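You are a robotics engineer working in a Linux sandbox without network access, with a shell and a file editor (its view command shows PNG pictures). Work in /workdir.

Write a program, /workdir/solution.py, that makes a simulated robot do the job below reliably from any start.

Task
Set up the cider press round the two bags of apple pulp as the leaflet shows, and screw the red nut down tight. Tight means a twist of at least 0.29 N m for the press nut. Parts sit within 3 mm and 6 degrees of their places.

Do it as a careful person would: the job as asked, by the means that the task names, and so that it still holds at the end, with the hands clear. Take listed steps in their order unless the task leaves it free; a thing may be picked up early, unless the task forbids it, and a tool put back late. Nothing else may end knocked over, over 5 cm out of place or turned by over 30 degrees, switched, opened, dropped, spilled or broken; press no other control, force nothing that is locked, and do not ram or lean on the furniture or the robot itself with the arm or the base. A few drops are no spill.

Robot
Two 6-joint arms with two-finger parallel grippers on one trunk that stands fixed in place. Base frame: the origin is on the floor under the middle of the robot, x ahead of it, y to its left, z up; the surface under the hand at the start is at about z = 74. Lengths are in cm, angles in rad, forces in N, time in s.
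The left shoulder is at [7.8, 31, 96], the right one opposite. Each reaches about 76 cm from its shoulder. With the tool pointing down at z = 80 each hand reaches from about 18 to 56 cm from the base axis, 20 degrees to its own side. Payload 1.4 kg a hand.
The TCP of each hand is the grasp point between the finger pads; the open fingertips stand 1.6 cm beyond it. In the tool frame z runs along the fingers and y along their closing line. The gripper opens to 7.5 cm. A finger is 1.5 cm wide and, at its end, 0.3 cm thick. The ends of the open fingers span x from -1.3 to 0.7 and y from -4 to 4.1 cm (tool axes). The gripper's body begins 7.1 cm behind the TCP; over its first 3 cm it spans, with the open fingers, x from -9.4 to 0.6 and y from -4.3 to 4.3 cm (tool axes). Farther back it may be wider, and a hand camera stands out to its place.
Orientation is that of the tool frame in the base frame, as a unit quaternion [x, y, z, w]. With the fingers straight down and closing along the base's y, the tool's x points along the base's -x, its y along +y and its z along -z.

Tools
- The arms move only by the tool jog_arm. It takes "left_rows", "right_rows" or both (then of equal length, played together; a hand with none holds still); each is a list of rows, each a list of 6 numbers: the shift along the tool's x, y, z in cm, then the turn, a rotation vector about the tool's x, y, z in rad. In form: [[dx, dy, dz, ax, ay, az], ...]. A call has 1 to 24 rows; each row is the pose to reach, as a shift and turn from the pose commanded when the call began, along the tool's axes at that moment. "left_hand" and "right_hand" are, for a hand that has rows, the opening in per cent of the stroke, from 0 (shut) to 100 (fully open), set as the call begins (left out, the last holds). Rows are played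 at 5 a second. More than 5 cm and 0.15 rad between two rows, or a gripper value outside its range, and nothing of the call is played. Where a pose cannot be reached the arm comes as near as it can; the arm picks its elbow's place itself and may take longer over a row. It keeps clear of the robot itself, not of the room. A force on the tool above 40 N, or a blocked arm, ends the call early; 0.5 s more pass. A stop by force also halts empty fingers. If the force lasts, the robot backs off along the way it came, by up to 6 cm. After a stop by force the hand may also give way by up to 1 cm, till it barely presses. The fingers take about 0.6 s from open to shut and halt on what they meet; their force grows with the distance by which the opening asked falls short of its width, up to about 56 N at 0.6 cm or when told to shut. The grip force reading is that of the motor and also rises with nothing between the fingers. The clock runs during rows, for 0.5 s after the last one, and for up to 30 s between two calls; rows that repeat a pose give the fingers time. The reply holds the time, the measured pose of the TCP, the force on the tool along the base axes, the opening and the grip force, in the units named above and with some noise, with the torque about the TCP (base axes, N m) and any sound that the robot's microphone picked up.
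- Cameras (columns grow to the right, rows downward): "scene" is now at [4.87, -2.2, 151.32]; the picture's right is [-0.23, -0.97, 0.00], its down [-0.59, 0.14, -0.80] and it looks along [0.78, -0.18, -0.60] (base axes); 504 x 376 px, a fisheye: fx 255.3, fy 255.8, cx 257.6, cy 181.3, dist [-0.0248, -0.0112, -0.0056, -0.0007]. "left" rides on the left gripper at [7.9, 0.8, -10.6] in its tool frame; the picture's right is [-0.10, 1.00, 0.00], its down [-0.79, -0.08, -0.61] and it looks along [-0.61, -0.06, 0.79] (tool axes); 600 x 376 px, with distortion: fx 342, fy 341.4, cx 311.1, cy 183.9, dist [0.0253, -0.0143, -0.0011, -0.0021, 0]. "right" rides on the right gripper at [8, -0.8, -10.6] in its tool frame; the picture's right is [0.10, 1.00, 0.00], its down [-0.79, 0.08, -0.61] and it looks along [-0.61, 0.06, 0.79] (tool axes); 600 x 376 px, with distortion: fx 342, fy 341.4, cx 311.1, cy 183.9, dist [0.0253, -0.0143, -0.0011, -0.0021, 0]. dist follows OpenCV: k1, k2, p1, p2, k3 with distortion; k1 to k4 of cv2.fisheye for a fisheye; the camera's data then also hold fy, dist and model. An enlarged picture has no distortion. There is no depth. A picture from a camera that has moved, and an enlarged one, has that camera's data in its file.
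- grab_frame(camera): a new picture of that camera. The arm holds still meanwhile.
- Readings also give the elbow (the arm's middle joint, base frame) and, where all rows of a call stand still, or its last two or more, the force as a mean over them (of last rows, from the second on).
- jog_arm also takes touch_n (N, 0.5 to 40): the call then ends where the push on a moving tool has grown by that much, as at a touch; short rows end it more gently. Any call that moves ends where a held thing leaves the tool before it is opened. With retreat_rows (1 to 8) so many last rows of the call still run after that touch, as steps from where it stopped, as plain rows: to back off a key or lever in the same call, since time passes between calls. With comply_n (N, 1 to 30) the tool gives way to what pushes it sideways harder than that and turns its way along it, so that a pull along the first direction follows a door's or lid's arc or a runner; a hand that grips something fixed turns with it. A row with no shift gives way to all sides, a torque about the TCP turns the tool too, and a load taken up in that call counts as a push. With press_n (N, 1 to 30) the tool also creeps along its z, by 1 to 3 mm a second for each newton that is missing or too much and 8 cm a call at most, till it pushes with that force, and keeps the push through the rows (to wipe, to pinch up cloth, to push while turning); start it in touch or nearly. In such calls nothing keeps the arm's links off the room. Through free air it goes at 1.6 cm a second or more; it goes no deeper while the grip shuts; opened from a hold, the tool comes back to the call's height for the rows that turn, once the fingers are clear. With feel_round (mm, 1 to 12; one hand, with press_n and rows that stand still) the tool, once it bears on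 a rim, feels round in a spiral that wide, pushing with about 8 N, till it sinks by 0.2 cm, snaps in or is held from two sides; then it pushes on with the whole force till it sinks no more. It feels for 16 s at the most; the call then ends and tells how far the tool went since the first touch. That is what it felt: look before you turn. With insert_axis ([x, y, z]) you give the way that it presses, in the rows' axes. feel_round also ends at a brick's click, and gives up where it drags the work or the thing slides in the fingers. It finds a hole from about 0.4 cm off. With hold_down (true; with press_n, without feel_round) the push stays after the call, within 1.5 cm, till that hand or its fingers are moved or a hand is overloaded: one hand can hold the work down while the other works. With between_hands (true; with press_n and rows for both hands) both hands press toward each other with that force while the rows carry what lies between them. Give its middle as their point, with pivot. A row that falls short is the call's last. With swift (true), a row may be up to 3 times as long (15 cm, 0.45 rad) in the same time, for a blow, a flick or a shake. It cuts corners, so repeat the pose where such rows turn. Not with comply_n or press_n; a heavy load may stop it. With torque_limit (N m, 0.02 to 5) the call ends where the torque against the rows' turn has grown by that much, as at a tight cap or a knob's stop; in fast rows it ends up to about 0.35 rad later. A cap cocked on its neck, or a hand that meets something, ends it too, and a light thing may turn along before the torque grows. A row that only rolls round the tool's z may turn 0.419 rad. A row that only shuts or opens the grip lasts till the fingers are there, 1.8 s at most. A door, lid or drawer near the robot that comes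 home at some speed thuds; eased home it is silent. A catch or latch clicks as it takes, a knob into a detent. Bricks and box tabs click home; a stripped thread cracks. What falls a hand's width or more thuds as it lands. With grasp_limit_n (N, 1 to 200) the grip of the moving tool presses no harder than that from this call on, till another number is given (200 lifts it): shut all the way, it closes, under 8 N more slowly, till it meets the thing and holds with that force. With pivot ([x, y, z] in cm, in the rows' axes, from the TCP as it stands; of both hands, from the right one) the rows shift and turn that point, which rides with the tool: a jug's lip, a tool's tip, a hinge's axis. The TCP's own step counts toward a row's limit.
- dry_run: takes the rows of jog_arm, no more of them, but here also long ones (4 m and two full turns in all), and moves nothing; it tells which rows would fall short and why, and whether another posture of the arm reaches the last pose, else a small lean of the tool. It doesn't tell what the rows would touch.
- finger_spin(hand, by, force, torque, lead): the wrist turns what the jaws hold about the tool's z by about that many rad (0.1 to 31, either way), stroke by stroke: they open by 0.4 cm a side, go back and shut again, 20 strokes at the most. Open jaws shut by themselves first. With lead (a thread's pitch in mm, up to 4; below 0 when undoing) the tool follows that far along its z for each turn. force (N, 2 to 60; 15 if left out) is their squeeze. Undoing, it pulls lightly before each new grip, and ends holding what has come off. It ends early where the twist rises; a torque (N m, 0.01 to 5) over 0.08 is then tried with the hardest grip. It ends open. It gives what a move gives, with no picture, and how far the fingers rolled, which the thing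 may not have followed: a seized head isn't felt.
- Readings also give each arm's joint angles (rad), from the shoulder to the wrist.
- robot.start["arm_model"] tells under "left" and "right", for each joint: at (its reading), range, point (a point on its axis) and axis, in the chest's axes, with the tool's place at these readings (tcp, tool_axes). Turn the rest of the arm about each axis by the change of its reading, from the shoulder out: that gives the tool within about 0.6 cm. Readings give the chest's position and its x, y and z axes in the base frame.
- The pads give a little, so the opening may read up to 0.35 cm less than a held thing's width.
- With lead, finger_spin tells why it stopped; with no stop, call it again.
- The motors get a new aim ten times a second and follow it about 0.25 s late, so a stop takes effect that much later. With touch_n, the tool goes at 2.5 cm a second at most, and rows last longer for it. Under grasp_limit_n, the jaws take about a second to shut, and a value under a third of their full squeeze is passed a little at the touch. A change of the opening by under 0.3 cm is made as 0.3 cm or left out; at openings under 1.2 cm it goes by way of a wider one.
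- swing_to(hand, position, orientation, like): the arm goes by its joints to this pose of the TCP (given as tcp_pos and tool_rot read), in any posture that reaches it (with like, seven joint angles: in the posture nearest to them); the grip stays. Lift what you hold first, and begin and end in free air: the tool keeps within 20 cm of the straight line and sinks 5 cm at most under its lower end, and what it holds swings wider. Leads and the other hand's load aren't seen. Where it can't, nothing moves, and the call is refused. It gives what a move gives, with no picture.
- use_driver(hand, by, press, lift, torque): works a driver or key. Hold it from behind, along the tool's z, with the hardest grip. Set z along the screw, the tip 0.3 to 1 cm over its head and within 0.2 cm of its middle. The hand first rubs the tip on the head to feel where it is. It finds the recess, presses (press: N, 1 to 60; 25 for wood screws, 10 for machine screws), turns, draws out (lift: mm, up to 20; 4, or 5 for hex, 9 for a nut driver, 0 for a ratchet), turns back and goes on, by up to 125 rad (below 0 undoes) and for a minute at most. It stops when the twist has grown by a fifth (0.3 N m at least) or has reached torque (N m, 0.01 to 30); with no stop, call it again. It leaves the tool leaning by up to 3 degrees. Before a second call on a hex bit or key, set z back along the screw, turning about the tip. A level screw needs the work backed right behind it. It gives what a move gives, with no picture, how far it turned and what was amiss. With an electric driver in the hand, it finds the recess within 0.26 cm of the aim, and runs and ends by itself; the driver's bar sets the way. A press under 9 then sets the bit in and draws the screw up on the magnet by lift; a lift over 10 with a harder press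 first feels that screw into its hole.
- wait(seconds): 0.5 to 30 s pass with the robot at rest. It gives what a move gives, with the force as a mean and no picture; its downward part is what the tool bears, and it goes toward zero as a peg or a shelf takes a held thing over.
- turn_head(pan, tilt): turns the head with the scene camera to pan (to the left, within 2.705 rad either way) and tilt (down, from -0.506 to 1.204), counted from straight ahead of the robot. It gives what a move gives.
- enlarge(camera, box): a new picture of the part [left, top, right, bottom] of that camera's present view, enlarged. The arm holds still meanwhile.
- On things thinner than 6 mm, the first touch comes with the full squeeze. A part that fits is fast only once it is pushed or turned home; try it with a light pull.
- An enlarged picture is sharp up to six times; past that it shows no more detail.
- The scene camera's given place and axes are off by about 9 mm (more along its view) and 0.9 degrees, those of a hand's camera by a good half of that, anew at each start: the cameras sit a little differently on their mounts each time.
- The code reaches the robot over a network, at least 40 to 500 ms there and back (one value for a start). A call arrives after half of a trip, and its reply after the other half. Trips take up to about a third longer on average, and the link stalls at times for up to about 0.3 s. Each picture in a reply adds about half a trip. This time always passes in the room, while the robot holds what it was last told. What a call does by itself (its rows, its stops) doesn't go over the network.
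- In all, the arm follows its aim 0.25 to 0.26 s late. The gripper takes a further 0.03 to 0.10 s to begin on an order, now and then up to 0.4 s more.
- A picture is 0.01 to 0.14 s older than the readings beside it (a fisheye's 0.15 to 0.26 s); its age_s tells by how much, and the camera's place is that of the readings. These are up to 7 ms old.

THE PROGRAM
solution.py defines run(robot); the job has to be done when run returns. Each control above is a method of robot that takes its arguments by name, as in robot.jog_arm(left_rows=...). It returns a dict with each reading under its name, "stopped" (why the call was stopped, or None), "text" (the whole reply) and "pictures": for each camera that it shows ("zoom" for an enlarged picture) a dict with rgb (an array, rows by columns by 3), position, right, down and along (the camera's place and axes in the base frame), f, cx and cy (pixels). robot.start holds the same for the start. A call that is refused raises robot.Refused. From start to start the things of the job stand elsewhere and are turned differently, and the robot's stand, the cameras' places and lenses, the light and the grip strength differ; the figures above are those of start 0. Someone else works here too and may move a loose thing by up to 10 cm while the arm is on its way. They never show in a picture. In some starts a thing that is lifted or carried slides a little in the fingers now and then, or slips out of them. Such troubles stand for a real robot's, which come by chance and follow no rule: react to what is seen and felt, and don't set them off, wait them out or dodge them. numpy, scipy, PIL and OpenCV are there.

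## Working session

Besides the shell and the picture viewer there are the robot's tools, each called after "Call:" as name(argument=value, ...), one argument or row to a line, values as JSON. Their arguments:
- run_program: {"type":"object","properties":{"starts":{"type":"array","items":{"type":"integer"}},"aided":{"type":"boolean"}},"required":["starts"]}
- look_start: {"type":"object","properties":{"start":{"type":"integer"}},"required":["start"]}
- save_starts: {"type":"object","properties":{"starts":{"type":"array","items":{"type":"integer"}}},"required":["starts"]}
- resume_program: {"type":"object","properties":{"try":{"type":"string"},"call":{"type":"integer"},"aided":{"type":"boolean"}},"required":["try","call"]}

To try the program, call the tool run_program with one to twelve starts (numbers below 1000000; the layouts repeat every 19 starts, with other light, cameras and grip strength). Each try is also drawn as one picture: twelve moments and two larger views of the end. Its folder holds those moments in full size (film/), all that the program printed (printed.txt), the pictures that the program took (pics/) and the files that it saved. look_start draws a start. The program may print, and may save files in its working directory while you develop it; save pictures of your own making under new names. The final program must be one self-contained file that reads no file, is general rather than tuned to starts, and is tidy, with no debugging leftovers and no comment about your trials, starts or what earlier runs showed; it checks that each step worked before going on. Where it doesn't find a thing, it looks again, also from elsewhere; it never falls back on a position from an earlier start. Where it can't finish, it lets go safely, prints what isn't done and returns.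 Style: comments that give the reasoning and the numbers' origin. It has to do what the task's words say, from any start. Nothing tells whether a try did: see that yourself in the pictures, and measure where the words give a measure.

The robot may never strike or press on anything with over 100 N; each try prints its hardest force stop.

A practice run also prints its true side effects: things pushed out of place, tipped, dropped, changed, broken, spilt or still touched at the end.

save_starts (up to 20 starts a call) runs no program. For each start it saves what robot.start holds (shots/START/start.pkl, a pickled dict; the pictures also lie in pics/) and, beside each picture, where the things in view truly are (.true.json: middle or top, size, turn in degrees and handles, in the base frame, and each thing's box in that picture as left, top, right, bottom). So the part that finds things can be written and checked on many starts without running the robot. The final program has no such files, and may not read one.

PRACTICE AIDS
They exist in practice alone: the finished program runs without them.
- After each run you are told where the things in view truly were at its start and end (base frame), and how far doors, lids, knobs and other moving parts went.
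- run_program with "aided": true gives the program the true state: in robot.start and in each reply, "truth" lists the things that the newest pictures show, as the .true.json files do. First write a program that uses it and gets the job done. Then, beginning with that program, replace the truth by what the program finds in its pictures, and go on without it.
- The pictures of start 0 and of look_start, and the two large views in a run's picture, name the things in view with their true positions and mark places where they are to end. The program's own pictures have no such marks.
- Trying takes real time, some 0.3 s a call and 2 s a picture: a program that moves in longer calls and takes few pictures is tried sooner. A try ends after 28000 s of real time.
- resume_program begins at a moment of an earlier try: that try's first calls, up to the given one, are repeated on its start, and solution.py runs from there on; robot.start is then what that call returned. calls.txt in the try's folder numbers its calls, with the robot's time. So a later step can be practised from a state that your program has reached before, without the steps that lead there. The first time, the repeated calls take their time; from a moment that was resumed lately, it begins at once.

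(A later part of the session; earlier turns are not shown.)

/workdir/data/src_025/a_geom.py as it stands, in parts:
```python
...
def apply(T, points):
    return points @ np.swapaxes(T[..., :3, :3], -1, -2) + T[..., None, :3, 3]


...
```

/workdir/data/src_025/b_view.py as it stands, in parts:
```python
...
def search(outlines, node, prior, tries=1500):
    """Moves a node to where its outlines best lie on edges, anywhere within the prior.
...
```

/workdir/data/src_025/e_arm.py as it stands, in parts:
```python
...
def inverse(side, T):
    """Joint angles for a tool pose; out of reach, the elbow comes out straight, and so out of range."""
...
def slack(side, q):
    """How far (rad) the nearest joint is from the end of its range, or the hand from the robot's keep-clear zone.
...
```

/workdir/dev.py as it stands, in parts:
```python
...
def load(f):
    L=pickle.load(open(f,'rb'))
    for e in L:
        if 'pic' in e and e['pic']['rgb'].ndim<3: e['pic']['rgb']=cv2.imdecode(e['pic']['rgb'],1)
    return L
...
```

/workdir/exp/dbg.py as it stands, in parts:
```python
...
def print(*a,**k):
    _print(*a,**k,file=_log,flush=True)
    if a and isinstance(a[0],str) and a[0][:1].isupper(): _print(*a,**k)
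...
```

```bash
cd /workdir && cat src/g_bench.py src/i_job.py
```

```text
# --------------------------------------------------------------------------
# What is where: kept up to date from the scene camera and the hands' cameras
# --------------------------------------------------------------------------

class Bench:
    """The robot and the things before it. The world is the scene camera's, levelled on the pan."""

    def __init__(self, robot):
        self.robot = robot
        self.arms = [Arm(robot, "left"), Arm(robot, "right")]
        self.eye = self.view = self.fence = self.area = None
        self.pan = Node(np.eye(4), kind=PAN)
        self.things, self.phantoms = [], []
        self.changed = True     # whether anything was moved since the last panorama

    def obstacles(self, *ignored):
        known = [BASE_PLATE] + ([self.fence, self.pan] + self.things if self.fence else [])
        return [body for body in known if body not in ignored + tuple(arm.held for arm in self.arms)]

    def travel(self, arm, q, opening=None):
        """Takes an arm to joint angles by a free way, after the other has made room."""
        for other in self.arms:
            if other is not arm and q is not arm.rest:
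                self.park(other)
        width = arm.width if opening is None else max(arm.width, opening)
        bodies = self.obstacles()
        up, down = (way_up(arm, end, width, bodies) for end in (arm.q, q))
        across = find_path(arm, up[-1], down[-1], width, bodies)
        if len(up) > 1:
            arm.follow(up[1:], 1.5)
        arm.trim = arm.trim * (arm.held is not None) * np.r_[EZ, 0, 0, 0]
        for corner in across:
            arm.follow([corner], opening=opening)
        if len(down) > 1:
            arm.settle(arm.errors.true_pose(down[-1]), 0.3)
            arm.follow(down[-2::-1], 1.2)

    def park(self, arm):
        if np.abs(arm.q - arm.rest).max() > 0.1:
            self.travel(arm, arm.rest)
        if arm.adrift:
            arm.swing_home()

    def zoom(self, centre, half):
        """An enlargement of the scene camera's view, about these tangents of the viewing angles."""
        box = fisheye_box(self.robot.start["pictures"]["scene"], centre - half, centre + half)
        return self.robot.enlarge(camera="scene", box=box)["pictures"]["zoom"]

    def panorama(self):
        """The whole table in eight enlargements, with both arms out of the way."""
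        for arm in self.arms:
            self.park(arm)
        if self.eye is None:
            self.robot.turn_head(pan=0.0, tilt=1.0)
        tiles = [self.zoom(np.array(centre), 0.225) for centre in itertools.product((-0.6, -0.2, 0.2, 0.6), (-0.2, 0.22))]
        picture = stitch(tiles, (-0.81, -0.41), (0.81, 0.43))
        self.eye = self.eye or Node(camera_pose(picture))
        self.view, self.changed = View(picture, self.eye), False
        return self.view

    def ground(self):
        view = self.panorama() if self.changed else self.view
        return Ground(view, self.obstacles(), self.area)

    def survey(self):
        """Checks every known thing against a new panorama, and looks for those that are missing."""
        view = self.panorama()
        self.relocate_pan(view)
        for thing in self.loose():
            others = [body for body in [self.pan] + self.things if body is not thing]
            probe = Node(thing.world, kind=thing.kind)
            share, count = agreement([settle(view, probe, others, spread((0.15, 0.15, 0), (0, 0, 2), probe.T))])
            if thing.quality < SURE or (count > 25 and share < 0.5):
                self.things.remove(thing)
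        finder = Finder(view, [self.pan] + self.things, False)
        self.things += finder.accept(SURE)
        self.fence = find_fence(view, self.pan, self.things)
        finder.trials = [node for node in finder.trials if all(gap(node.T, T)[0] > 2 for T in self.phantoms)]
        self.things += finder.accept(0.46, self.fence)
        self.things += Finder(view, [self.pan] + self.things, True).accept(0.5, self.fence)
        if self.area is None:
            # The table reaches at least as far as the parts on it do, and the trays a little farther.
            points = np.vstack([apply(thing.world, thing.kind.points)[:, :2] for thing in [self.pan] + self.things])
            self.area = np.array([points.min(0) - 2, points.max(0) + 2])
            self.area[0, 0] = table_edge(view, self.pan, points[:, 0].min()) + 1

    def loose(self, kind=None):
        """The things that are neither in the press nor in a hand."""
        return [thing for thing in self.things if thing.parent is None and kind in (None, thing.kind)]

    def relocate_pan(self, view):
        start, first = self.pan.T, self.pan.doubt is None
        if not first:
            outline = settle(view, self.pan, self.things, spread((0.3, 0.3, 0), (0, 0, 1.5)))
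            if agreement([outline])[0] > 0.7:
                return face_pan(view, self.pan, self.things)
        if not find_pan(view, self.pan, self.things, level_camera=first):
            self.pan.T = start
            raise Trouble("the pan isn't to be seen")
        self.pan.doubt = spread((0.04, 0.04, 0), (0, 0, 0.15))

    def grab(self, arm, thing=None):
        """A view of the hand's camera; and one of a thing from the head, as the first hardly tells its distance."""
        views = [View(self.robot.grab_frame(camera=arm.name)["pictures"][arm.name], arm.camera)]
        if thing:
            seen = (inv(self.eye.T) @ thing.world)[:3, 3]
            views.append(View(self.zoom(seen[:2] / seen[2], 0.17), self.eye))
        return views

    def look(self, arm, views, focus=None, prior=None):
        """Fits the hand's pose, and one thing's within a prior, to the views.

        Returns the share of that thing's outline which is found, and the same for all the rest.
        """
        bodies = [self.pan] + self.things + arm.parts
        eye = arm.camera.world[:3, 3]
        around = [body for body in [self.pan] + self.things
                  if body is not focus and np.linalg.norm(body.world[:3, 3] - eye) < 45]
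        priors = {arm.hand: root(arm.errors.prior(arm.q)[0]), **{body: body.doubt for body in around}}
        if focus:
            priors[focus] = focus.doubt if prior is None else prior
        means = {node: node.T for node in priors}

        def outlines(things, views):
            return [Outline(view, thing, bodies + arm.bulk() * (view.camera is self.eye))
                    for view in views for thing in things]

        for scale in (1, 0.35) if np.abs(priors[arm.hand][3:]).max() > 0.015 else (1,):
            search(outlines(around, views[:1]), arm.hand, scale * priors[arm.hand], 800)
        for scale in (1, 0.3) if focus else ():
            search(outlines([focus], views), focus, scale * priors[focus], 800)
        own, others = outlines([focus] * bool(focus), views), outlines(around, views[:1])
        covariances = refine(own + others + outlines(arm.fingers + around, views[1:]), priors, means)
        # The arm's bulk is only roughly known, so what the head fails to see doesn't count against the thing.
        share = max(share * min(count / 20, 1) for share, count in (agreement(own), agreement(own[:1])))
        rest, count = agreement(others)
        rest = rest if count > 40 else share
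        self.note(arm, views, focus, share, rest, means, covariances)
        if rest > 0.55:
            arm.errors.learn(arm.q, arm.hand.T, covariances[arm.hand])
        arm.hand.T = arm.errors.true_pose(arm.q)
        for node in around + [focus] * bool(focus):
            if node is focus and share > 0.55:
                node.doubt = root(2 * covariances[node])
            elif node is not self.pan or rest <= 0.55:
                node.T = means[node]
        return share, rest

    def choose(self, arm, views, thing, guesses, prior):
        """Fits a thing from each of several guesses, and leaves it where most of its outline is found."""
        bodies, fits = [self.pan] + self.things + arm.parts, []
        for thing.T in guesses:
            for scale in (1, 0.3):
                outlines = [Outline(view, thing, bodies + arm.bulk() * (view.camera is self.eye)) for view in views]
                search(outlines, thing, scale * prior(thing.T), 300)
            refine(outlines, {thing: prior(thing.T)})
            share, count = agreement(outlines)
            fits.append(((share - 0.5) * np.sqrt(count), thing.T))
        thing.T = max(fits, key=lambda fit: fit[0])[1]

    def note(self, *args):
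        pass

    def calibrate(self, arm):
        """Learns the arm's errors from views of the pan, and the camera's mount from its own fingers."""
        target = self.pan.T[:3, 3] + 4 * EZ
        heading = np.degrees(np.arctan2(*(target - shoulder(arm.side))[1::-1]))
        shots = []
        for opening, turn, pitch, roll in ((2.5, 0, 30, 0), (5.0, 25, 12, 15), (3.5, -25, 20, -15)):
            # The pan is to lie some 30 cm before the camera, in the part of the picture above the fingers.
            T = np.array([tool_pose(target, heading + turn, pitch + more, roll) @ shift(5, 0, -back)
                          for more in (0, 12, 24) for back in (24, 21, 18)])
            good = (arm.leeway(T) > 0.12) & (clearance(arm, T, STROKE, self.obstacles()) >= FAR)
            if good.any():
                self.travel(arm, arm.errors.joints_for(T[good.argmax()]), opening)
                arm.take_in(self.robot.wait(seconds=0.7))
                picture = self.robot.grab_frame(camera=arm.name)["pictures"][arm.name]
                shots.append((picture, arm.width))
                self.fit_mount(arm, shots)
                self.look(arm, [View(picture, arm.camera)])

    def fit_mount(self, arm, shots):
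        hand = Node(np.eye(4))
        camera, prior = Node(arm.camera.T, hand), spread(0.45, 0.3)
        rigs = [(View(picture, camera), [Node(shift(y=side * width / 2), hand, FINGER_SHAPES[side]) for side in (1, -1)])
                for picture, width in shots]

        def outlines():
            return [Outline(view, finger, fingers) for view, fingers in rigs for finger in fingers]

        for scale in (1.1, 0.6, 0.2) if len(shots) == 1 else (0.2,):
            search(outlines(), camera, scale * prior)
        refine(outlines(), {camera: prior}, {camera: arm.mount})
        arm.camera.T = camera.T


# --------------------------------------------------------------------------
# The job
# --------------------------------------------------------------------------

class Job:
    """Works through the leaflet. After any trouble it takes stock and goes on from what it then sees."""

    def __init__(self, robot):
        self.bench = Bench(robot)
        self.steps = leaflet_steps(self.bench.pan)
        self.calibrated, self.tight = False, False

    def do(self):
        self.persist(self.prepare)
        for step in self.steps:
            # The far places come first, as the hand has to reach over the near ones.
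            for place in sorted(step, key=lambda place: -place.world[0, 3]):
                self.persist(self.fill, place)
        self.persist(self.tighten)

    def persist(self, action, *arguments):
        for tries_left in range(3, -1, -1):
            try:
                if tries_left < 3:
                    self.recover()
                return action(*arguments)
            except (Trouble, self.bench.robot.Refused) as trouble:
                print(f"Trouble: {trouble}")
                if not tries_left:
                    raise

    def recover(self):
        bench = self.bench
        for arm in bench.arms:
            if arm.held and arm.width < arm.held.kind.widths.min() - 0.6:
                bench.things.remove(arm.held)   # it has slipped out; the survey looks for it
                arm.held = None
        bench.survey()

    def prepare(self):
        bench = self.bench
        if not self.calibrated:
            bench.survey()
            for arm in bench.arms:
                bench.calibrate(arm)
            self.calibrated = True
        if way_to_draw(bench) > 1.5:
            draw_pan_near(bench)

    def fill(self, place):
        """Gets a part into a place, by way of a resting place if need be, and puts it right if it sits off."""
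        bench = self.bench
        for _ in range(10):
            if place.thing:
                distance, angle = place.error(place.thing)
                print("  placed", place.kind.name, "%.2f cm %.1f deg" % (distance, np.degrees(angle)))
                if (distance < place.leeway and angle < rad(4.5)) or place.kind is NUT:
                    return
                place.leeway += 0.04
            things = [arm.held for arm in bench.arms if arm.held] or [place.thing] * bool(place.thing) \
                or bench.loose(place.kind)
            if not things:
                raise Trouble(f"a {place.kind.name} is missing")
            thing, grips, goal = plan(bench, place, things)
            print("plan", place.kind.name, grips.arm.name, "%.1f" % grips.cost, grips.skew, thing.world[:3, 3], "->", goal.world[:3, 3], goal is place)
            if thing.quality < SURE and bench.changed:
                bench.survey()      # with fewer things in the way, a doubtful one shows better
                continue
            if not grips.arm.held:
                nearly = goal is place and not place.led and place.error(thing)[0] < NEARLY - 0.3
                pick(bench, thing, grips, place.drop if nearly else 3.0)
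                place.thing = None
                if grips.skew:
                    check_hold(bench, grips.arm, askew=True)
                    continue
            put(bench, grips.arm, goal)
        raise Trouble(f"the {place.kind.name} doesn't get into its place")

    def tighten(self):
        nut = self.steps[-1][0].thing
        for _ in range(40):
            angle, stopped = turn_nut(self.bench, nut)
            print("stroke %.2f" % angle, stopped, nut.T[:3, 3])
            if stopped and angle < 0.3:
                self.tight = True
                return
        raise Trouble("the nut doesn't get tight")

    def leave(self):
        for arm in self.bench.arms:
            self.bench.park(arm)


def run(robot):
    job = Job(robot)
    try:
        job.do()
    except (Trouble, robot.Refused) as trouble:
        print(f"Not finished: {trouble}")
    job.leave()
```

```bash
cd /workdir && cat src/h_work.py exp/dbg.py
```

```text
# --------------------------------------------------------------------------
# Taking a part and setting it into a place
# --------------------------------------------------------------------------

NEARLY = 1.0    # a part that is no farther than this from its place is shifted there without being taken out


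def grasp(bench, thing, grips):
    """Closes the fingers on a thing by the best of the grips; returns the thing's pose in the hand."""
    arm, kind, grip, width = grips.arm, thing.kind, grips.T[0], grips.widths[0]
    opening = min(width + GAPE, STROKE)

    def target(back):
        return backed_off(thing.world @ grip, back)

    bench.travel(arm, arm.errors.joints_for(target(stand_off(kind))), opening)
    for back, extra in ((stand_off(kind), spread((0.3, 0.3, 0), (0, 0, 3), thing.world)), (2.0, np.zeros((6, 0)))):
        arm.move(target(back))
        arm.settle(target(back), 0.25)
        if bench.look(arm, bench.grab(arm), thing, np.c_[thing.doubt, extra])[0] < 0.55:
            if thing.quality < SURE:
                bench.phantoms.append(thing.T)
            raise Trouble(f"the {kind.name} isn't where it was seen")
        thing.quality = 1.0
    bench.changed = True
    for back, within in ((0.5, 0.15), (0.0, 0.1)):
        arm.move(target(back), 0.5)
        arm.settle(target(back), within, tries=3)
    hold = inv(arm.hand.T) @ thing.world
    arm.grip(0, kind.squeeze)
    if not -0.6 - SKEW_GAPE * grips.skew < arm.width - width < 0.6:
        thing.stigma += 1
        arm.grip(opening)
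        arm.move(target(stand_off(kind)))
        raise Trouble(f"the fingers didn't close on the {kind.name}")
    # The pads square the part up and centre it; along their faces it stays as it was.
    return from_row(to_row(hold @ grip) * [1, 0, 1, 0, 1, 0]) @ inv(grip)


def pick(bench, thing, grips, lift=3.0):
    """Takes a thing and lifts it."""
    arm = grips.arm
    thing.T = grasp(bench, thing, grips)
    thing.parent, thing.doubt, arm.held = arm.hand, None, thing
    arm.move(raised(arm.hand.T, lift), 0.6)


def check_hold(bench, arm, askew=False):
    """Looks how the held thing lies in the fingers, and where the hand is."""
    thing = arm.held
    loose = 3 if thing.kind in (BAG, HOOP) else 1
    usual = spread((0.15, 0.04 * loose, 0.15), (0.5 * loose, 1.2 * loose, 0.5 * loose), thing.T, PAD)
    views = bench.grab(arm, thing)
    share, rest = (0, 0) if askew else bench.look(
        arm, views, thing, usual if thing.doubt is None else np.c_[thing.doubt, 0.4 * usual])
    if share < 0.6:
        # It has turned or slid between the pads, by however much.
        turns = [np.zeros(3)] + [angle * axis for axis in np.eye(3) for angle in (-44, -33, -22, -11, 11, 22, 33, 44)]
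        guesses = [shift(*PAD) @ turned(*turn) @ shift(*-PAD) @ thing.T for turn in turns]
        bench.choose(arm, views, thing, guesses, lambda T: spread((0.5, 0.15, 0.6), 4, T, PAD))
        share, rest = bench.look(arm, views, thing, spread(0.15, 2, thing.T, PAD))
    if share < 0.6:
        raise Trouble(f"the {thing.kind.name} isn't in the fingers as it was")
    if rest < 0.55:
        raise Trouble("the things round the hand aren't where they were seen")


def foot_of(arm):
    """The middle of the held thing's underside, in the hand's frame."""
    points = apply(arm.held.T, arm.held.kind.points)
    heights = points @ arm.hand.T[2, :3]
    return points[heights < heights.min() + 0.5].mean(0)


def lower(arm, target, end, entry, wiggles=()):
    """Creeps down from free air until the hand is `end` over the target or is held up; returns its height.

    The arm is soft: 4.5 mm more lag than in free air is a push of a few newtons. Held up
    by that, it rubs the part in ever wider circles (wiggles: their radii) until it slips in.
    It steers only down to `entry`, from where the part is led.
    """
    foot, wiggles = foot_of(arm), list(wiggles)
    start = height = aim = -arm.miss(target, foot)[2]
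    lag = 1.2       # as much as friction may swallow before the arm sets out
    while height > end:
        if height - aim < lag + 0.45:
            step = 0.25 if min(start - height, height - end) < 0.9 else 0.5
            aim -= step
            path = shift(z=aim)[None]
        elif wiggles and height > end + 0.55:
            step, angles = np.inf, np.linspace(0, 2 * np.pi, 10)
            radii = wiggles.pop(0) * (angles < 6.2)
            path = pose(p=np.c_[radii * np.cos(1.125 * angles), radii * np.sin(1.125 * angles), np.full(10, aim)])
        else:
            break
        arm.follow(arm.errors.joints_for(path @ target), 0.4)
        miss = arm.miss(target, foot)
        moved, height = height + miss[2], -miss[2]
        print("     %.2f %.2f lag %.2f" % (aim, height, height - aim), miss[:2], arm.force, "w" * (step > 9))
        if moved > 0.5 * step:
            lag = height - aim
            arm.trim[:2] += 0.7 * miss[:2] * (height > entry)
    return height


def seat(bench, arm, place):
    """Brings the held thing into a place, still holding it; returns the turn in which it will lie."""
    thing, costs = arm.held, put_costs(present_grip(arm), place, bench.obstacles())[:, 0]
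    if not np.isfinite(costs.min()):
        raise Trouble(f"the {thing.kind.name} is held so that it can't be set down there")
    nearly = place.error(thing)[0] < NEARLY and not place.led
    goal = place.turns[gap(place.world @ place.turns, thing.world)[1].argmin() if nearly else costs.argmin()]

    def target(offset=(0, 0, 0)):
        return place.world @ shift(*offset) @ goal @ inv(thing.T)

    def aim_at(offset, speed, aside=0.0):
        arm.move(target(offset), speed)
        arm.settle(target(offset), 0.15, foot_of(arm))
        check_hold(bench, arm)
        bias = shift(*aside * unit((thing.world - arm.camera.world)[:2, 3]))
        arm.settle(bias @ target(offset), 0.05, foot_of(arm), 8)
        return bias

    if not nearly:
        first, hover = place.way_in
        bench.travel(arm, arm.errors.joints_for(target(first)))
        arm.settle(target(first), 0.2, foot_of(arm))
        check_hold(bench, arm)
        bench.changed = True
        # Trays and the table differ by 4 mm, so a part that is only set down is lowered until it is felt to stand.
        end = -0.7 if place.base is None else place.drop + (-0.1 if place.led else 0.25)
        entry, wiggles = (hover[2] - 0.4, (0.4, 0.7)) if place.led else (-np.inf, ())
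        # If it doesn't go in, it is tried a little nearer and farther, as the hand's camera judges that least well.
        for aside in (0, 0, 0.25, -0.25, 0.5, -0.5) if place.led else (0, 0.12, -0.12, 0.25):
            height = lower(arm, aim_at(hover, 0.6, aside) @ target(), end, entry, wiggles)
            if height < place.drop + (0.45 if place.base else 0.8):
                break
        else:
            arm.move(target(hover))
            raise Trouble(f"the {thing.kind.name} doesn't go down into its place")
    if place.base and not place.led:
        aim_at((0, 0, place.drop), 0.4)
    return goal


def let_go(bench, arm, base, back):
    """Opens the fingers, as far as leaves them the most room on both sides, and draws them back."""
    if arm.held:
        arm.held.hang_on(base)
    # The command is eased to where the hand is, or the arm would spring when the fingers open.
    arm.follow([arm.q], 0.4)
    arm.held = None
    way = np.array([backed_off(arm.hand.T, distance) for distance in (0, 0.75, 1.5, back)])
    openings = np.minimum(arm.width + LET_GO + np.arange(0.1, 1.5, 0.3), STROKE)
    arm.grip(max(openings, key=lambda opening: clearance(arm, way, opening, bench.obstacles()).min().round(2)))
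    arm.move(way[2], 0.4)
    arm.move(way[3])


def put(bench, arm, place):
    """Sets the held thing into a place, lets go, and looks where it has come to rest."""
    thing = arm.held
    goal = seat(bench, arm, place)
    let_go(bench, arm, place.base, stand_off(thing.kind))
    thing.T, thing.doubt, place.thing = place.T @ goal, spread(0.15, 1.5), thing
    views = bench.grab(arm, thing)
    for prior in (spread((0.2, 0.2, 0.15), (1, 1, 2), thing.world), spread(0.7, 7)):
        if bench.look(arm, views, thing, prior)[0] > 0.6:
            return
    raise Trouble(f"the {thing.kind.name} didn't stay where it was put")


# --------------------------------------------------------------------------
# Moving the pan, and screwing the nut down
# --------------------------------------------------------------------------

WITHIN_REACH = 47.5     # with the spindle farther out than this, the places behind it can't be reached
TIGHT = 0.45            # N m; the task asks for 0.29, and the reading is only good to about 0.1


def way_to_draw(bench):
    """How far the pan should be drawn towards the robot, without its rim passing the table's edge."""
    beyond = max((inv(arm.errors.base(arm.errors.state)) @ bench.pan.T)[0, 3] for arm in bench.arms) - WITHIN_REACH
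    return min(beyond + 2.5, bench.pan.T[0, 3] - 10.5 - bench.area[0, 0]) if beyond > 0 else 0.0


def draw_pan_near(bench):
    """Slides the pan towards the robot by its rim; pulled by the spindle, it would tip."""
    pan = bench.pan
    goal = shift(-way_to_draw(bench)) @ pan.T
    options = []
    for arm in bench.arms:
        grips = all_grips(arm, PAN)
        site = (pan.T @ grips.T)[:, :2, 3] - pan.T[:2, 3]
        aside = np.abs(np.arctan2(site[:, 1], -site[:, 0]))     # pulled off its middle, it swings round
        options.append(grips.plus(5 * aside + pick_costs(grips, pan, bench.obstacles())
                                  + pick_costs(grips, Node(goal, kind=PAN), bench.obstacles(pan))))
    grips = min(options, key=lambda grips: grips.cost)
    if not np.isfinite(grips.cost):
        raise Trouble("no hand can draw the pan near")
    arm, hold = grips.arm, grasp(bench, pan, grips)
    target = shift(goal[0, 3] - pan.T[0, 3]) @ arm.hand.T
    arm.move(target, 0.5)
    # The arm gives by some 6 cm before the pan follows; at 9 cm, about 25 N, something is in the way.
    while arm.miss(target, PAD)[0] < -0.5 and arm.trim[0] > -9:
        arm.trim[:2] += arm.miss(target, PAD)[:2].clip((-2, -0.5), (2, 0.5))
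        arm.follow([arm.errors.joints_for(target)], 0.4)
    arm.trim[:2] = 0
    moved = arm.hand.T @ hold
    pan.T = flat(*moved[:2, 3], TABLE, yaw_of(moved))
    let_go(bench, arm, None, 5.0)
    bench.survey()


def best_stroke(bench, nut):
    """The grip on the nut that allows the longest turn clockwise, and that turn (rad)."""
    angles = rad(np.arange(0, 201, 10))
    turned_nut = nut.world @ pose(rot(-angles[:, None] * EZ))
    options = []
    for arm in bench.arms:
        grips = all_grips(arm, NUT)
        grips = grips.plus(pick_costs(grips, nut, bench.obstacles()))
        if len(grips.T):
            T = turned_nut @ grips.T[:, None]
            free = arm.leeway(T) > 0.07
            free &= arm.leeway(backed_off(T, stand_off(NUT))) > 0.03
            arcs = angles[np.cumprod(free, axis=1).sum(1).clip(1) - 1]
            idle = np.abs(arm.q - arm.rest).max() < 0.1     # changing hands takes time
            costs = 0.3 * grips.costs - np.minimum(arcs, np.pi) + 0.5 * idle
            k = costs.argmin()
            options.append((costs[k], grips.only([k]), min(arcs[k], np.pi)))
    if not options or min(options, key=lambda option: option[0])[2] < 0.3:
        raise Trouble("no hand can turn the nut")
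    return min(options, key=lambda option: option[0])[1:]


def turn_nut(bench, nut):
    """Gives the nut one stroke; returns by how much it turned (rad), and the twist at the end."""
    grips, arc = best_stroke(bench, nut)
    arm, hold = grips.arm, grasp(bench, nut, grips)
    hold = inv(arm.hand.T) @ nut.world
    start, angle, before, twist = nut.world, 0.0, arm.moment[2], 0.0
    for goal in np.linspace(0, arc, int(arc / 0.55) + 2)[1:]:
        # A light push makes the thread take, and lets the hand follow the nut down.
        sunk = (arm.hand.T @ hold)[2, 3] - start[2, 3] - 0.35
        path = shift(z=sunk) @ start @ pose(rot(-np.linspace(angle, goal, 5)[1:, None] * EZ)) @ inv(hold)
        arm.follow(arm.errors.joints_for(path), 1.0, torque_limit=TIGHT)
        angle, twist = goal, arm.moment[2] - before
        print("   turn %.2f" % goal, arm.miss(path[-1], hold[:3, 3]), arm.force, arm.moment, arm.reply["stopped"])
        if arm.reply["stopped"] or twist > 0.7:
            break
    now = arm.hand.T @ hold
    nut.place(shift(z=now[2, 3] - start[2, 3]) @ start @ flat(yaw=yaw_of(inv(start) @ now)))
    nut.doubt, stopped = spread((0.03, 0.03, 0.15), (0.3, 0.3, 4)), arm.reply["stopped"] or twist > 0.7
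    let_go(bench, arm, None, stand_off(NUT))
    return -wrap(yaw_of(inv(start) @ now) + np.pi / 2) + np.pi / 2, bool(stopped)
import pickle, time, io, base64, zlib, traceback
np.set_printoptions(precision=2,suppress=True,linewidth=190)
_count=[0]; _calls=[0]; _log=open('log.txt','w'); _print=print
def print(*a,**k):
    _print(*a,**k,file=_log,flush=True)
    if a and isinstance(a[0],str) and a[0][:1].isupper(): _print(*a,**k)
_said=set(); _true={}; _job=[None]; _tl=open('truth.txt','w')
def _truth(things):
    import json; _tl.write(json.dumps([_calls[0],things])+'\n'); _tl.flush()
    pan=[t for t in things if t['name']=='press pan']
    if not pan or not _job[0]: return
    P=inv(flat(*pan[0]['centre'][:2],74,rad(pan[0]['yaw'])))
    for i,step in enumerate(_job[0].steps):
        for j,p in enumerate(step):
            for t in things:
                if p.thing and p.kind.name.split()[-1] in t['name'] or (p.thing and p.kind is CROSS and 'pan' not in t['name'] and t['size'][0]>10):
                    d=(inv(p.T)@P@np.r_[t['centre'],1])[:3]-[0,0,0.9*(p.kind is BOARD)]
                    if np.linalg.norm(d[:2])<1.5 and abs(d[2])<1.2: _true[i,j,p.kind.name]=(d,t['tilt'],(t['yaw']-pan[0]['yaw']-np.degrees(yaw_of(p.T))+90)%180-90)
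class _Robot:
    def __init__(s,r): s.r=r; s.start=r.start; s.Refused=r.Refused
    def __getattr__(s,n):
        f=getattr(s.r,n)
        def g(**k):
            _calls[0]+=1; r=f(**k)
            odd=[l for l in r['text'].splitlines() if not l.startswith(('left_','right_','chest','clock','head')) and 'joints allow' not in l]
            key=''.join(c for c in ' '.join(odd) if c.isalpha())
            if r.get('stopped') or 'out of reach' in r['text'] or key not in _said: print('  !! call',_calls[0],n,str(odd)[:300]); _said.add(key)
            if r.get('truth'): _truth(r['truth'])
            return r
        return g
def _draw(view,outlines,s=1.5):
    im=cv2.resize(view.rgb,None,fx=s,fy=s,interpolation=cv2.INTER_CUBIC)
    for o in outlines:
        if not len(o.index): continue
        for uv,n,f in zip(o.uv,o.normals,o.found()):
            p=(uv+0.5)*s-0.5; t=np.array([n[1],-n[0]])*1.2
            cv2.line(im,tuple(np.int32((p-t)*16)),tuple(np.int32((p+t)*16)),(0,255,0) if f else (0,0,255),1,cv2.LINE_AA,4)
    return im
def _note(self,arm,views,focus,share,rest,means,cov):
    _count[0]+=1; bodies=[self.pan]+self.things+arm.parts
    cv2.imwrite('L%03d.jpg'%_count[0],np.hstack([_draw(view,[Outline(view,b,bodies+arm.bulk()*(view.camera is self.eye)) for b in bodies],564/view.size[1]) for view in views])[...,::-1],[1,85])
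    k=[1,1,1,57.3,57.3,57.3]
    print('  L%d c%d t%.0f'%(_count[0],_calls[0],arm.reply['clock']),arm.name[0],'%.2f %.2f'%(share,rest),'hand',to_row(inv(means[arm.hand])@arm.hand.T)*k,*((focus.kind.name,to_row(inv(means[focus])@focus.T)*k,np.sqrt(np.diag(cov[focus]))[:3]) if focus else ()))
Bench.note=_note
_survey=Bench.survey
def _s(self):
    t=time.process_time()
    try: _survey(self)
    finally:
        _count[0]+=1; b=[self.pan]+self.things
        if self.view: cv2.imwrite('L%03d.jpg'%_count[0],_draw(self.view,[Outline(self.view,x,b) for x in b],1)[...,::-1],[1,85])
        print('  L%d c%d survey %d things %.0fs'%(_count[0],_calls[0],len(self.things),time.process_time()-t),'pan',self.pan.T[:2,3],'%.1f'%np.degrees(yaw_of(self.pan.T)),'weak',[(x.kind.name,x.world[:3,3].round(),round(x.quality,2)) for x in self.things if x.quality<SURE])
Bench.survey=_s
def _wrap(name,show):
    f=globals()[name]
    def g(*a,**k):
        r=f(*a,**k); show(r,*a); return r
    globals()[name]=g
_wrap('lower',lambda r,arm,target,end,entry,w:print('   lower -> %.2f (end %.2f entry %.2f)'%(r,end,entry),arm.miss(target,foot_of(arm))*[1,1,1,57,57,57],arm.force))
_wrap('grasp',lambda r,bench,thing,g:print('   gripped %.2f of %.2f'%(g.arm.width,g.widths[0]),'lean %.0f'%(180-np.degrees(tilt_of(g.arm.hand.T))),to_row(r@g.T[0])*[1,1,1,57,57,57]))
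_wrap('put',lambda r,bench,arm,place:print('   rests',min((to_row(inv(place.world)@place.thing.world@t)*[1,1,1,57,57,57] for t in place.turns),key=lambda v:np.abs(v[3:]).sum())))
def _names():
    d={id(v):k for k,v in globals().items() if isinstance(v,(type,Kind,Shape,Node))}
    d.update({id(v.shape):k+'.shape' for k,v in globals().items() if isinstance(v,Kind)})
    d.update({id(v):'FINGER_SHAPES[%d]'%k for k,v in FINGER_SHAPES.items()}); return d
def _dump(job):
    names=_names()
    class P(pickle.Pickler):
        def persistent_id(s,o): return 'robot' if isinstance(o,_Robot) else 'None' if isinstance(o,View) else names.get(id(o))
    f=io.BytesIO(); R=[a.reply for a in job.bench.arms]
    for a in job.bench.arms: a.reply={k:v for k,v in a.reply.items() if k!='pictures'}
    P(f).dump(job); open('state%04d.bin'%_calls[0],'wb').write(zlib.compress(f.getvalue()))
def _load(data,robot):
    class U(pickle.Unpickler):
        def persistent_load(s,n): return robot if n=='robot' else eval(n,globals())
    job=U(io.BytesIO(zlib.decompress(data))).load(); job.bench.changed=True; return job
_recover=Job.recover
def _r(self):
    if not any(a.held for a in self.bench.arms) or 1: _dump(self); print('== recover',_calls[0])
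    return _recover(self)
Job.recover=_r
_persist=Job.persist
def _p(self,action,*a):
    _job[0]=self
    if not(a and a[0].thing):
        _dump(self); print('== state',_calls[0],action.__name__,a and a[0].kind.name,'real %.0f cpu %.0f'%(time.time()-_t0,time.process_time()))
    return _persist(self,action,*a)
Job.persist=_p; _t0=time.time(); _run=run; _STATE=None; _Job=Job
def run(robot):
    global Job
    robot=_Robot(robot)
    if _STATE:
        job=_load(base64.b64decode(_STATE),robot); _calls[0]=_CALL; _Job.__new__=lambda c,*a:job if a else object.__new__(c); _Job.__init__=lambda s,r:None
    try: _run(robot)
    except Exception: print('Crash',traceback.format_exc())
    if _true:
        try:
            robot.grab_frame(camera='scene'); b=_job[0].bench; b.survey()
        except Exception as e: print('Late',e)
        for k,v in _true.items(): print('true',k,*v)
        print('Off:',' '.join('%s%.2f'%(k[2][:2],np.linalg.norm(v[0][:2]))+('/%d,%d'%(v[1],v[2]) if (v[1]>3 or abs(v[2])>3 and k[2] not in 'hoop washer nut') else '') for k,v in _true.items() if k[2]!='stave' or np.linalg.norm(v[0])>0.2))
    print('End calls',_calls[0],'real %.0f cpu %.0f'%(time.time()-_t0,time.process_time()))
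```

```bash
cd /workdir && cat exp/e_dry.py; cat exp/ed.py exp/st.py exp/feas.py exp/panos.py dev.py; python3 - <<'E'
import pickle
d=pickle.load(open('runs/027_start18/dry.pkl','rb'))
print(len(d))
for x in d[:3]: print(x[0], x[2][:700])
E
```

```text
import re,pickle
def run(robot):
    b=Bench(robot); a=b.arms[1]; a.swing_home(); out=[]; rng=np.random.default_rng(1)
    for opening in (7.5,5.0,3.0,1.2):
        a.grip(opening); n=0
        while n<70:
            y,z=rng.uniform(-48,12),rng.uniform(76,88); xs=np.arange(31,12.5,-0.8)
            R=turned(rng.normal()*22,rng.normal()*22,0)@tool_pose((0,0,0),rng.uniform(-110,130))
            T=np.array([shift(x,y,z)@R for x in xs]); q=inverse(-1,T)
            if np.minimum(q-RANGES[:,0],RANGES[:,1]-q).min()<0.03: continue
            n+=1; txt=robot.dry_run(right_rows=to_row(inv(a.aim)@T).tolist())['text']
            out.append((opening,T,txt))
    pickle.dump(out,open('dry.pkl','wb'))
def sub(f,a,b,n=1):
    f='src/'+[x for x in __import__('os').listdir('src') if x.startswith(f)][0] if len(f)==1 else f
    s=open(f).read(); assert s.count(a)>=1,(f,a); open(f,'w').write(s.replace(a,b) if n==0 else s.replace(a,b,n))
def cut(f,a,b,new):
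    f='src/'+[x for x in __import__('os').listdir('src') if x.startswith(f)][0] if len(f)==1 else f
    s=open(f).read(); i=s.index(a); j=s.index(b,i+1) if b else len(s); open(f,'w').write(s[:i]+new+s[j:])
# offline: load a state of a run, with the last panorama before it
import glob,types,sys,os
for f in sorted(glob.glob('src/*.py'))+['dev.py']: exec(open(f).read())
import io,zlib
class _Robot: pass
_Job=Job
_s=open('exp/dbg.py').read(); exec(_s[_s.index('def _load'):_s.index('_recover=')])
def state(path):
    job=_load(open(path,'rb').read(),None); b=job.bench; folder=os.path.dirname(path); call=int(path[-8:-4])
    L=[l.split() for l in open(folder+'/calls.txt') if l[0].isdigit()]; k=sum(l[3]=='enlarge' for l in L if int(l[0])<=call+14)//8-1
    if k>=0: b.view=View(run_pano(folder,k),b.eye); b.panorama=lambda:b.view
    return job,b
def why(b,p):
    t=b.loose(p.kind); B=b.obstacles(); G=[all_grips(a,p.kind) for a in b.arms]
    return 'NO[put %s pick %s]'%(np.round([g.plus(put_costs(g,p,B).min(0)).cost for g in G],1),[(x.T[:2,3].round(),np.round([g.plus(pick_costs(g,x,B)).cost for g in G],1),len(b.ground().spots(x))) for x in t])
import glob,types
for f in sorted(glob.glob('src/*.py'))+['dev.py']: exec(open(f).read())
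import os
SRC={0:19,3:22,4:23,7:26,8:27,9:28,10:29,12:31,13:32,14:33,15:34,16:35,17:36,18:37,1:'runs/020_start1',2:'runs/025_start40',11:'runs/025_start49',6:'runs/020_start6'}
SRC.update(json.load(open('data/src.json')) if os.path.exists('data/src.json') else {})
def world(a,fresh=False):
    a=SRC.get(int(a),SRC.get(a))
    if isinstance(a,int): n=a; P=pano(n)[0]
    else: n=int(a.split('start')[-1]); P=run_pano(a)
    rb=types.SimpleNamespace(start=pickle.load(open(f'shots/{n%19}/start.pkl','rb'))); b=Bench(rb)
    v=View(P,Node(camera_pose(P))); b.eye=v.camera; b.view=v; b.panorama=lambda:v; f=f'data/v{n}.pkl'
    if os.path.exists(f) and not fresh:
        eye,pan,th=pickle.load(open(f,'rb')); b.eye.T=eye; b.pan.T=pan; b.pan.doubt=spread(.04,.1); b.things=[Node(T,kind=KINDS[k]) for k,T in th]
        b.fence=find_fence(v,b.pan,b.things)
        pts=np.vstack([apply(t.world,t.kind.points)[:,:2] for t in [b.pan]+b.things]); b.area=np.array([pts.min(0)-2,pts.max(0)+2]); b.area[0,0]=table_edge(v,b.pan,pts[:,0].min())+1
    else:
        b.survey(); pickle.dump((b.eye.T,b.pan.T,[(KINDS.index(t.kind),t.T) for t in b.things]),open(f,'wb'))
    return n,b
def fake_ground(b):
    v0=b.view; home={t:t.world.copy() for t in [b.pan]+b.things}; cache={}
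    def ground():
        moved=tuple(t for t in home if gap(home[t],t.world)[0]>0.5)
        if moved not in cache:
            m=np.zeros(v0.size[::-1],np.uint8)
            for t in moved: cv2.fillConvexPoly(m,cv2.convexHull(np.int32(v0.project(apply(home[t],t.kind.points)))),255)
            m=cv2.dilate(m,np.ones((21,21))); small=cv2.inpaint(v0.rgb[::4,::4].copy(),m[::4,::4].copy(),3,cv2.INPAINT_TELEA)
            big=cv2.resize(cv2.GaussianBlur(small,(0,0),2),tuple(v0.size)); rgb=np.where(m[...,None]>0,big,v0.rgb)
            cache.clear(); cache[moved]=View(dict(rgb=rgb,f=v0.f[0],cx=v0.centre[0],cy=v0.centre[1]),v0.camera); cache[moved].floor=v0.floor
        return Ground(cache[moved],b.obstacles(),b.area)
    b.ground=ground
if __name__=='__main__':
  for a in sys.argv[1:]:
    n,b=world(a); t0=time.time(); out=[]; fake_ground(b); pan=b.pan; x0=pan.T[0,3]
    if way_to_draw(b)>1.5: pan.T=shift(-way_to_draw(b))@pan.T
    for step in leaflet_steps(pan):
        for p in sorted(step,key=lambda p:-p.world[0,3]):
            name=p.kind.name[:2]*(p.kind is not STAVE)
            for k in range(3):
                try: t,g,to=plan(b,p,b.loose(p.kind))
                except (Trouble,ValueError): 
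                    t=b.loose(p.kind); B=b.obstacles(); G=[all_grips(a,p.kind) for a in b.arms]
                    out.append(name+':NO[put %s pick %s]'%(np.round([g.plus(put_costs(g,p,B).min(0)).cost for g in G],1),[(x.T[:2,3].round(),np.round([g.plus(pick_costs(g,x,B)).cost for g in G],1)) for x in t]))
                    if t: t[0].parent,t[0].T=pan,p.T
                    break
                turn=put_costs(g,to,b.obstacles(t))[:,0].argmin(); t.parent,t.T=to.base,to.T@to.turns[turn]
                out.append('%s%s%.0f'%(name,g.arm.name[0].upper(),g.cost)+'s%d'%g.skew*(g.skew>0)+('' if to is p else '>(%.0f,%.0f)'%tuple(to.T[:2,3])))
                if to is p: break
    print(n%19,'pan',round(x0),round(pan.T[0,3]),round(pan.T[1,3]),'edge',round(b.area[0,0]-1),len(b.things),'%.0fs'%(time.time()-t0),' '.join(out).replace('array',''),flush=True)
import glob,os,sys
for f in sorted(glob.glob('src/*.py'))+['dev.py']: exec(open(f).read())
def collect():
    for n in RUNS:
        if not os.path.exists(f'data/pano/{n}.pkl'): pickle.dump(pano(n)[0],open(f'data/pano/{n}.pkl','wb'))
    for d in sorted(glob.glob('runs/0[1-9]*')):
        n=int(d.split('start')[-1])
        if int(d[5:8])>=17 and not os.path.exists(f'data/pano/{n}.pkl') and len(glob.glob(d+'/pics/*_zoom.png'))>=8:
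            pickle.dump(run_pano(d),open(f'data/pano/{n}.pkl','wb'))
def bench_for(n):
    import types
    P=pickle.load(open(f'data/pano/{n}.pkl','rb')); b=Bench(types.SimpleNamespace(start=pickle.load(open(f'shots/{n%19}/start.pkl','rb'))))
    v=View(P,Node(camera_pose(P))); b.eye=v.camera; b.view=v; b.panorama=lambda:v; return b
ALL=lambda:sorted((int(os.path.basename(f)[:-4]) for f in glob.glob('data/pano/[0-9]*.pkl')),key=lambda n:(n%19,n))
if __name__=='__main__':
    k,m=int(sys.argv[1]),int(sys.argv[2])
    if m==0: collect(); print(ALL()); sys.exit()
    for n in ([int(a) for a in sys.argv[3:]] or ALL())[k::m]:
        b=bench_for(n); t=time.process_time(); b.survey(); B=[b.pan]+b.things
        pickle.dump((b.eye.T,b.pan.T,[(KINDS.index(x.kind),x.T,x.quality) for x in b.things]),open(f'data/pano/r{n}.pkl','wb'))
        cv2.imwrite(f'data/pano/o{n}.jpg',draw(b.view,[Outline(b.view,x,B) for x in B],1)[...,::-1])
        print(n%19,n,len(b.things),'%.0fs'%(time.process_time()-t),'minq %.2f'%min(x.quality for x in b.things),[(x.kind.name,*x.T[:2,3].round().astype(int).tolist(),round(float(x.quality),2),'LYING'*int(x.T[2,2]<.9)) for x in b.things if x.quality<SURE or x.T[2,2]<.9],flush=True)
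import pickle, time, glob, sys, json
from PIL import Image
PIXEL_MIDDLE=0.0
def load(f):
    L=pickle.load(open(f,'rb'))
    for e in L:
        if 'pic' in e and e['pic']['rgb'].ndim<3: e['pic']['rgb']=cv2.imdecode(e['pic']['rgb'],1)
    return L
def draw(view,outlines,s=2,crop=None):
    im=cv2.resize(view.rgb,None,fx=s,fy=s,interpolation=cv2.INTER_CUBIC)
    for o in outlines:
        if o.view is not view or not len(o.index): continue
        for uv,n,f in zip(o.uv,o.normals,o.found()):
            p=(uv+0.5)*s-0.5; t=np.array([n[1],-n[0]])*1.2
            cv2.line(im,tuple(np.int32((p-t)*16)),tuple(np.int32((p+t)*16)),(0,255,0) if f else (0,0,255),1,cv2.LINE_AA,4)
    return im
def tile(ims,cols,out='pics/m.png'):
    w=max(i.shape[1] for i in ims);h=max(i.shape[0] for i in ims); rows=(len(ims)+cols-1)//cols
    W=np.zeros((h*rows,w*cols,3),np.uint8)
    for k,i in enumerate(ims): W[(k//cols)*h:(k//cols)*h+i.shape[0],(k%cols)*w:(k%cols)*w+i.shape[1]]=i
    Image.fromarray(W).save(out)
def truth(n):
    seen={}
    for c in ('scene','left','right'):
        for t in json.load(open(f'shots/{n%19}/pics/000_{c}.true.json'))['things']: seen[(t['name'],tuple(t['centre']))]=t
    return list(seen.values())
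np.set_printoptions(precision=3,suppress=True,linewidth=170)
RUNS={n:f'runs/009_start{n}/log.pkl' for n in (19,22,23,26,27,28,29,31,33,34,36)}; RUNS.update({n:f'runs/014_start{n}/log.pkl' for n in (32,35,37)})
def pano(n):
    L=load(RUNS[n]); return stitch([e['pic'] for e in L[1:9]],(-0.81,-0.41),(0.81,0.43)),L
def true_nodes(n):
    K={'press pan':(PAN,shift(0,-0.2,-9.8)),'oak stave':(STAVE,shift()),'pulp bag':(BAG,shift()),'half board':(BOARD,shift(z=-0.95)),'press block':(BLOCK,shift()),'basket hoop':(HOOP,shift())}
    return [Node(flat(*t['centre'],rad(t['yaw']))@K[t['name']][1],None,K[t['name']][0].shape,K[t['name']][0]) for t in truth(n) if t['tilt']<1]
def meas(r,h): return pose(Rotation.from_quat(r[h+'_tool_rot']).as_matrix(),r[h+'_tcp_pos'])
def pic(path):
    p=json.load(open(path[:-4]+'.json')); p['rgb']=np.array(Image.open(path).convert('RGB')); return p
def run_pano(folder,k=0):
    fs=sorted(glob.glob(folder+'/pics/*_zoom.png'),key=lambda f:int(f.split('/')[-1].split('_')[0]))[8*k:8*k+8]
    return stitch([pic(f) for f in fs],(-0.81,-0.41),(0.81,0.43))
280
7.5 right hand would fall short: row 17, 18, 19, 20, 21, 22, 23, 24 (row 17: the arm would meet the robot's body; short by 0.9 cm and 0.0 rad; no clear posture reaches the last pose from here)
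7.5 right hand would fall short: row 15, 16, 17, 18, 19, 20, 21, 22, 23, 24 (row 15: the arm would meet the robot's body; short by 0.9 cm and 0.0 rad; no clear posture reaches the last pose from here)
7.5 right hand would fall short: row 1, 2, 3, 4, 5, 6, 7, 8, 9, 10, 11, 12, 13, 14, 15, 16, 17, 18, 19, 20, 21, 22, 23, 24 (row 1: the arm would meet the other arm; short by 3.7 cm and 0.017 rad; no clear posture reaches the last pose from here)
```

```bash
cd /workdir && export OMP_NUM_THREADS=1 OPENBLAS_NUM_THREADS=1 && cat > exp/dryfit.py <<'E'
import glob,re
for f in sorted(glob.glob('src/*.py'))+['dev.py']: exec(open(f).read())
from scipy.optimize import least_squares
d=pickle.load(open('runs/027_start18/dry.pkl','rb'))
S=[];OK=[]
for w,T,t in d:
    m=re.search(r'\(row (\d+): the arm would meet the robot.s body; short by ([\d.]+) cm',t)
    if m and int(m[1])>1: S.append((w,T[int(m[1])-1],float(m[2]))); OK.append((w,T[int(m[1])-2]))
    elif 'fall short' not in t: OK.append((w,T[-1]))
print(len(S),len(OK), set(re.sub(r'[\d.,]+','',t)[-150:].strip() for _,_,t in d))
W=np.array([s[0] for s in S]); TT=np.array([s[1] for s in S]); s=np.array([s[2] for s in S]); print(np.percentile(s,[0,10,50,90,100]))
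def free(p,T,W):
    o=np.ones(len(T)); B=[]
    for sg in (1,-1):
        B+=[np.c_[p[0]*o,sg*(W/2+p[1]),p[2]*o,p[3]*o],np.c_[p[4]*o,sg*np.maximum(W/2*p[16]+p[5],0),p[6]*o,p[7]*o],np.c_[p[8]*o,sg*np.maximum(W/2*p[17]+p[9],0),p[10]*o,p[11]*o]]
    B.append(np.c_[p[12]*o,p[13]*o,p[14]*o,p[15]*o]); B=np.stack(B,1)
    x,y,z=np.moveaxis(apply(T,B[...,:3]),-1,0)
    plate=np.linalg.norm(np.maximum([x-15.8,np.abs(y)-41.8,z-p[18]],0),axis=0)
    column=np.linalg.norm([x-6.6,np.abs(y)-30.4,np.maximum(z-97.3,0)],axis=0)-4.8
    return (np.minimum(plate,column)-B[...,3])
p0=np.array([-.2,0,.9,1.3,-.5,0,-6,3.4,-7,0,-6.5,3.4,8.6,-.9,-12.1,2.3,1,1,85.2])
def res(p): return np.r_[free(p,TT,W).min(1)+s,(p-p0)*0.05]
print('old',np.percentile((slack(-1,inverse(-1,TT))*15+.7+s),[0,5,25,50,75,95,100]))
print('init',np.percentile(res(p0)[:len(s)],[0,5,25,50,75,95,100]))
r=least_squares(res,p0,loss='soft_l1',f_scale=.2); print(r.x.round(2).tolist()); e=res(r.x)[:len(s)]
print('fit',np.percentile(e,[0,5,25,50,75,95,100]),np.bincount(free(r.x,TT,W).argmin(1)))
for i in np.argsort(-e)[:6]: print(e[i].round(2),W[i],TT[i][:3,3],TT[i][:3,2],TT[i][:3,0],free(r.x,TT,W)[i].argmin())
E
python3 exp/dryfit.py; grep -n "slack(\|leeway(" src/*.py
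```

```text
214 219 {"hand would fall short: row        (row : the arm would meet the robot's body; short by  cm and  rad; no clear posture reaches the last pose from here)", "d fall short: row                 (row : the arm would meet the robot's body; short by  cm and  rad; no clear posture reaches the last pose from here)", "robot's body; short by  cm and  rad; no clear posture reaches the last pose from here; it does with the tool turned by [-  ] rad about the base axes)", "fall short: row                   (row : the arm would meet the robot's body; short by  cm and  rad; no clear posture reaches the last pose from here)", "nd would fall short: row          (row : the arm would meet the robot's body; short by  cm and  rad; no clear posture reaches the last pose from here)", "uld fall short: row               (row : the arm would meet the robot's body; short by  cm and  rad; no clear posture reaches the last pose from here)", 'd would fall short: row              (row : the arm would meet the other arm; short by  cm and  rad; no clear posture reaches the last pose from here)', "e robot's body; short by  cm and  rad; no clear posture reaches the last pose from here; it does with the tool turned by [  ] rad about the base axes)", "would fall short: row            (row : the arm would meet the robot's body; short by  cm and  rad; no clear posture reaches the last pose from here)", "l short: row                      (row : the arm would meet the robot's body; short by  cm and  rad; no clear posture reaches the last pose from here)", 'every row is in reach', "ght hand would fall short: row    (row : the arm would meet the robot's body; short by  cm and  rad; no clear posture reaches the last pose from here)", "and would fall short: row         (row : the arm would meet the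 robot's body; short by  cm and  rad; no clear posture reaches the last pose from here)", 'would fall short: row                (row : the arm would meet the other arm; short by  cm and  rad; no clear posture reaches the last pose from here)', "ould fall short: row              (row : the arm would meet the robot's body; short by  cm and  rad; no clear posture reaches the last pose from here)", "t hand would fall short: row      (row : the arm would meet the robot's body; short by  cm and  rad; no clear posture reaches the last pose from here)", "robot's body; short by  cm and  rad; no clear posture reaches the last pose from here; it does with the tool turned by [  -] rad about the base axes)", 'hand would fall short: row          (row : the arm would meet the other arm; short by  cm and  rad; no clear posture reaches the last pose from here)', 'all short: row                       (row : the arm would meet the other arm; short by  cm and  rad; no clear posture reaches the last pose from here)', 'hand would fall short: row           (row : the arm would meet the other arm; short by  cm and  rad; no clear posture reaches the last pose from here)', 'll short: row                        (row : the arm would meet the other arm; short by  cm and  rad; no clear posture reaches the last pose from here)', 'would fall short: row               (row : the arm would meet the other arm; short by  cm and  rad; no clear posture reaches the last pose from here)', 'fall short: row                     (row : the arm would meet the other arm; short by  cm and  rad; no clear posture reaches the last pose from here)', "d would fall short: row           (row : the arm would meet the robot's body; short by  cm and  rad; no clear posture reaches the last pose from here)", "hort: row                         (row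 : the arm would meet the robot's body; short by  cm and  rad; no clear posture reaches the last pose from here)", "ld fall short: row                (row : the arm would meet the robot's body; short by  cm and  rad; no clear posture reaches the last pose from here)", 'l short: row                         (row : the arm would meet the other arm; short by  cm and  rad; no clear posture reaches the last pose from here)', "would fall short: row             (row : the arm would meet the robot's body; short by  cm and  rad; no clear posture reaches the last pose from here)", "ht hand would fall short: row     (row : the arm would meet the robot's body; short by  cm and  rad; no clear posture reaches the last pose from here)", "fall short: row                  (row : the arm would meet the robot's body; short by  cm and  rad; no clear posture reaches the last pose from here)", "robot's body; short by  cm and  rad; no clear posture reaches the last pose from here; it does with the tool turned by [- - ] rad about the base axes)", "all short: row                    (row : the arm would meet the robot's body; short by  cm and  rad; no clear posture reaches the last pose from here)", "hand would fall short: row       (row : the arm would meet the robot's body; short by  cm and  rad; no clear posture reaches the last pose from here)", "ll short: row                     (row : the arm would meet the robot's body; short by  cm and  rad; no clear posture reaches the last pose from here)", 'uld fall short: row                  (row : the arm would meet the other arm; short by  cm and  rad; no clear posture reaches the last pose from here)', 'ld fall short: row                   (row : the arm would meet the other arm; short by  cm and  rad; no clear posture reaches the last pose from here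)'}
[0.3 0.4 0.7 1.  1.2]
old [-2.82  -2.032 -1.321 -0.57   0.051  0.661  2.344]
init [-1.813 -0.553  0.007  0.312  0.558  1.172  3.728]
[0.39, 0.31, 1.13, 1.0, -1.06, 0.62, -5.76, 3.11, -7.68, 1.67, -7.25, 3.18, 9.0, -0.93, -11.98, 2.12, 0.98, 0.43, 86.19]
fit [-1.769 -0.64  -0.137 -0.004  0.166  0.789  2.3  ] [54 34 23 40 17  0 46]
2.3 1.2 [ 28.6   -11.862  76.426] [ 0.585 -0.142 -0.799] [ 0.347 -0.846  0.405] 2
1.91 5.0 [ 27.8   -29.077  78.493] [ 0.449 -0.644 -0.62 ] [ 0.306 -0.541  0.783] 2
1.73 1.2 [ 23.    -17.287  85.259] [ 0.654 -0.014 -0.757] [-0.705 -0.374 -0.602] 6
1.45 7.5 [ 21.4   -14.37   83.444] [-0.124  0.    -0.992] [ 0.455 -0.889 -0.057] 1
1.05 7.5 [21.4   -2.978 79.365] [-0.362  0.465 -0.808] [ 0.395 -0.709 -0.584] 1
0.95 7.5 [ 22.2   -31.727  83.52 ] [ 0.076 -0.089 -0.993] [ 0.295 -0.949  0.108] 1
src/e_arm.py:102:def slack(side, q):
src/e_arm.py:218:    def leeway(self, T):
src/e_arm.py:219:        return slack(self.side, self.errors.joints_for(T))
src/e_arm.py:274:        if slack(self.side, path).min() < -0.02:
src/f_plan.py:99:    room = arm.leeway(ways).min(1)
src/f_plan.py:228:    barred = (room < min(room[0] - 0.1, 0.4)) | (arm.leeway(T) < min(slack(arm.side, q) - 0.01, 0.05))
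src/f_plan.py:237:    least_slack = min(slack(arm.side, np.array([start, goal])).min() - 0.01, 0.05)
src/f_plan.py:244:        return (clearance(arm, T, width, bodies, arm.held) > needed) & (slack(arm.side, q) > least_slack)
src/f_plan.py:268:        nodes = nodes[slack(arm.side, nodes) > 0.05]
src/g_bench.py:175:            good = (arm.leeway(T) > 0.12) & (clearance(arm, T, STROKE, self.obstacles()) >= FAR)
src/h_work.py:228:            free = arm.leeway(T) > 0.07
src/h_work.py:229:            free &= arm.leeway(backed_off(T, stand_off(NUT))) > 0.03
```

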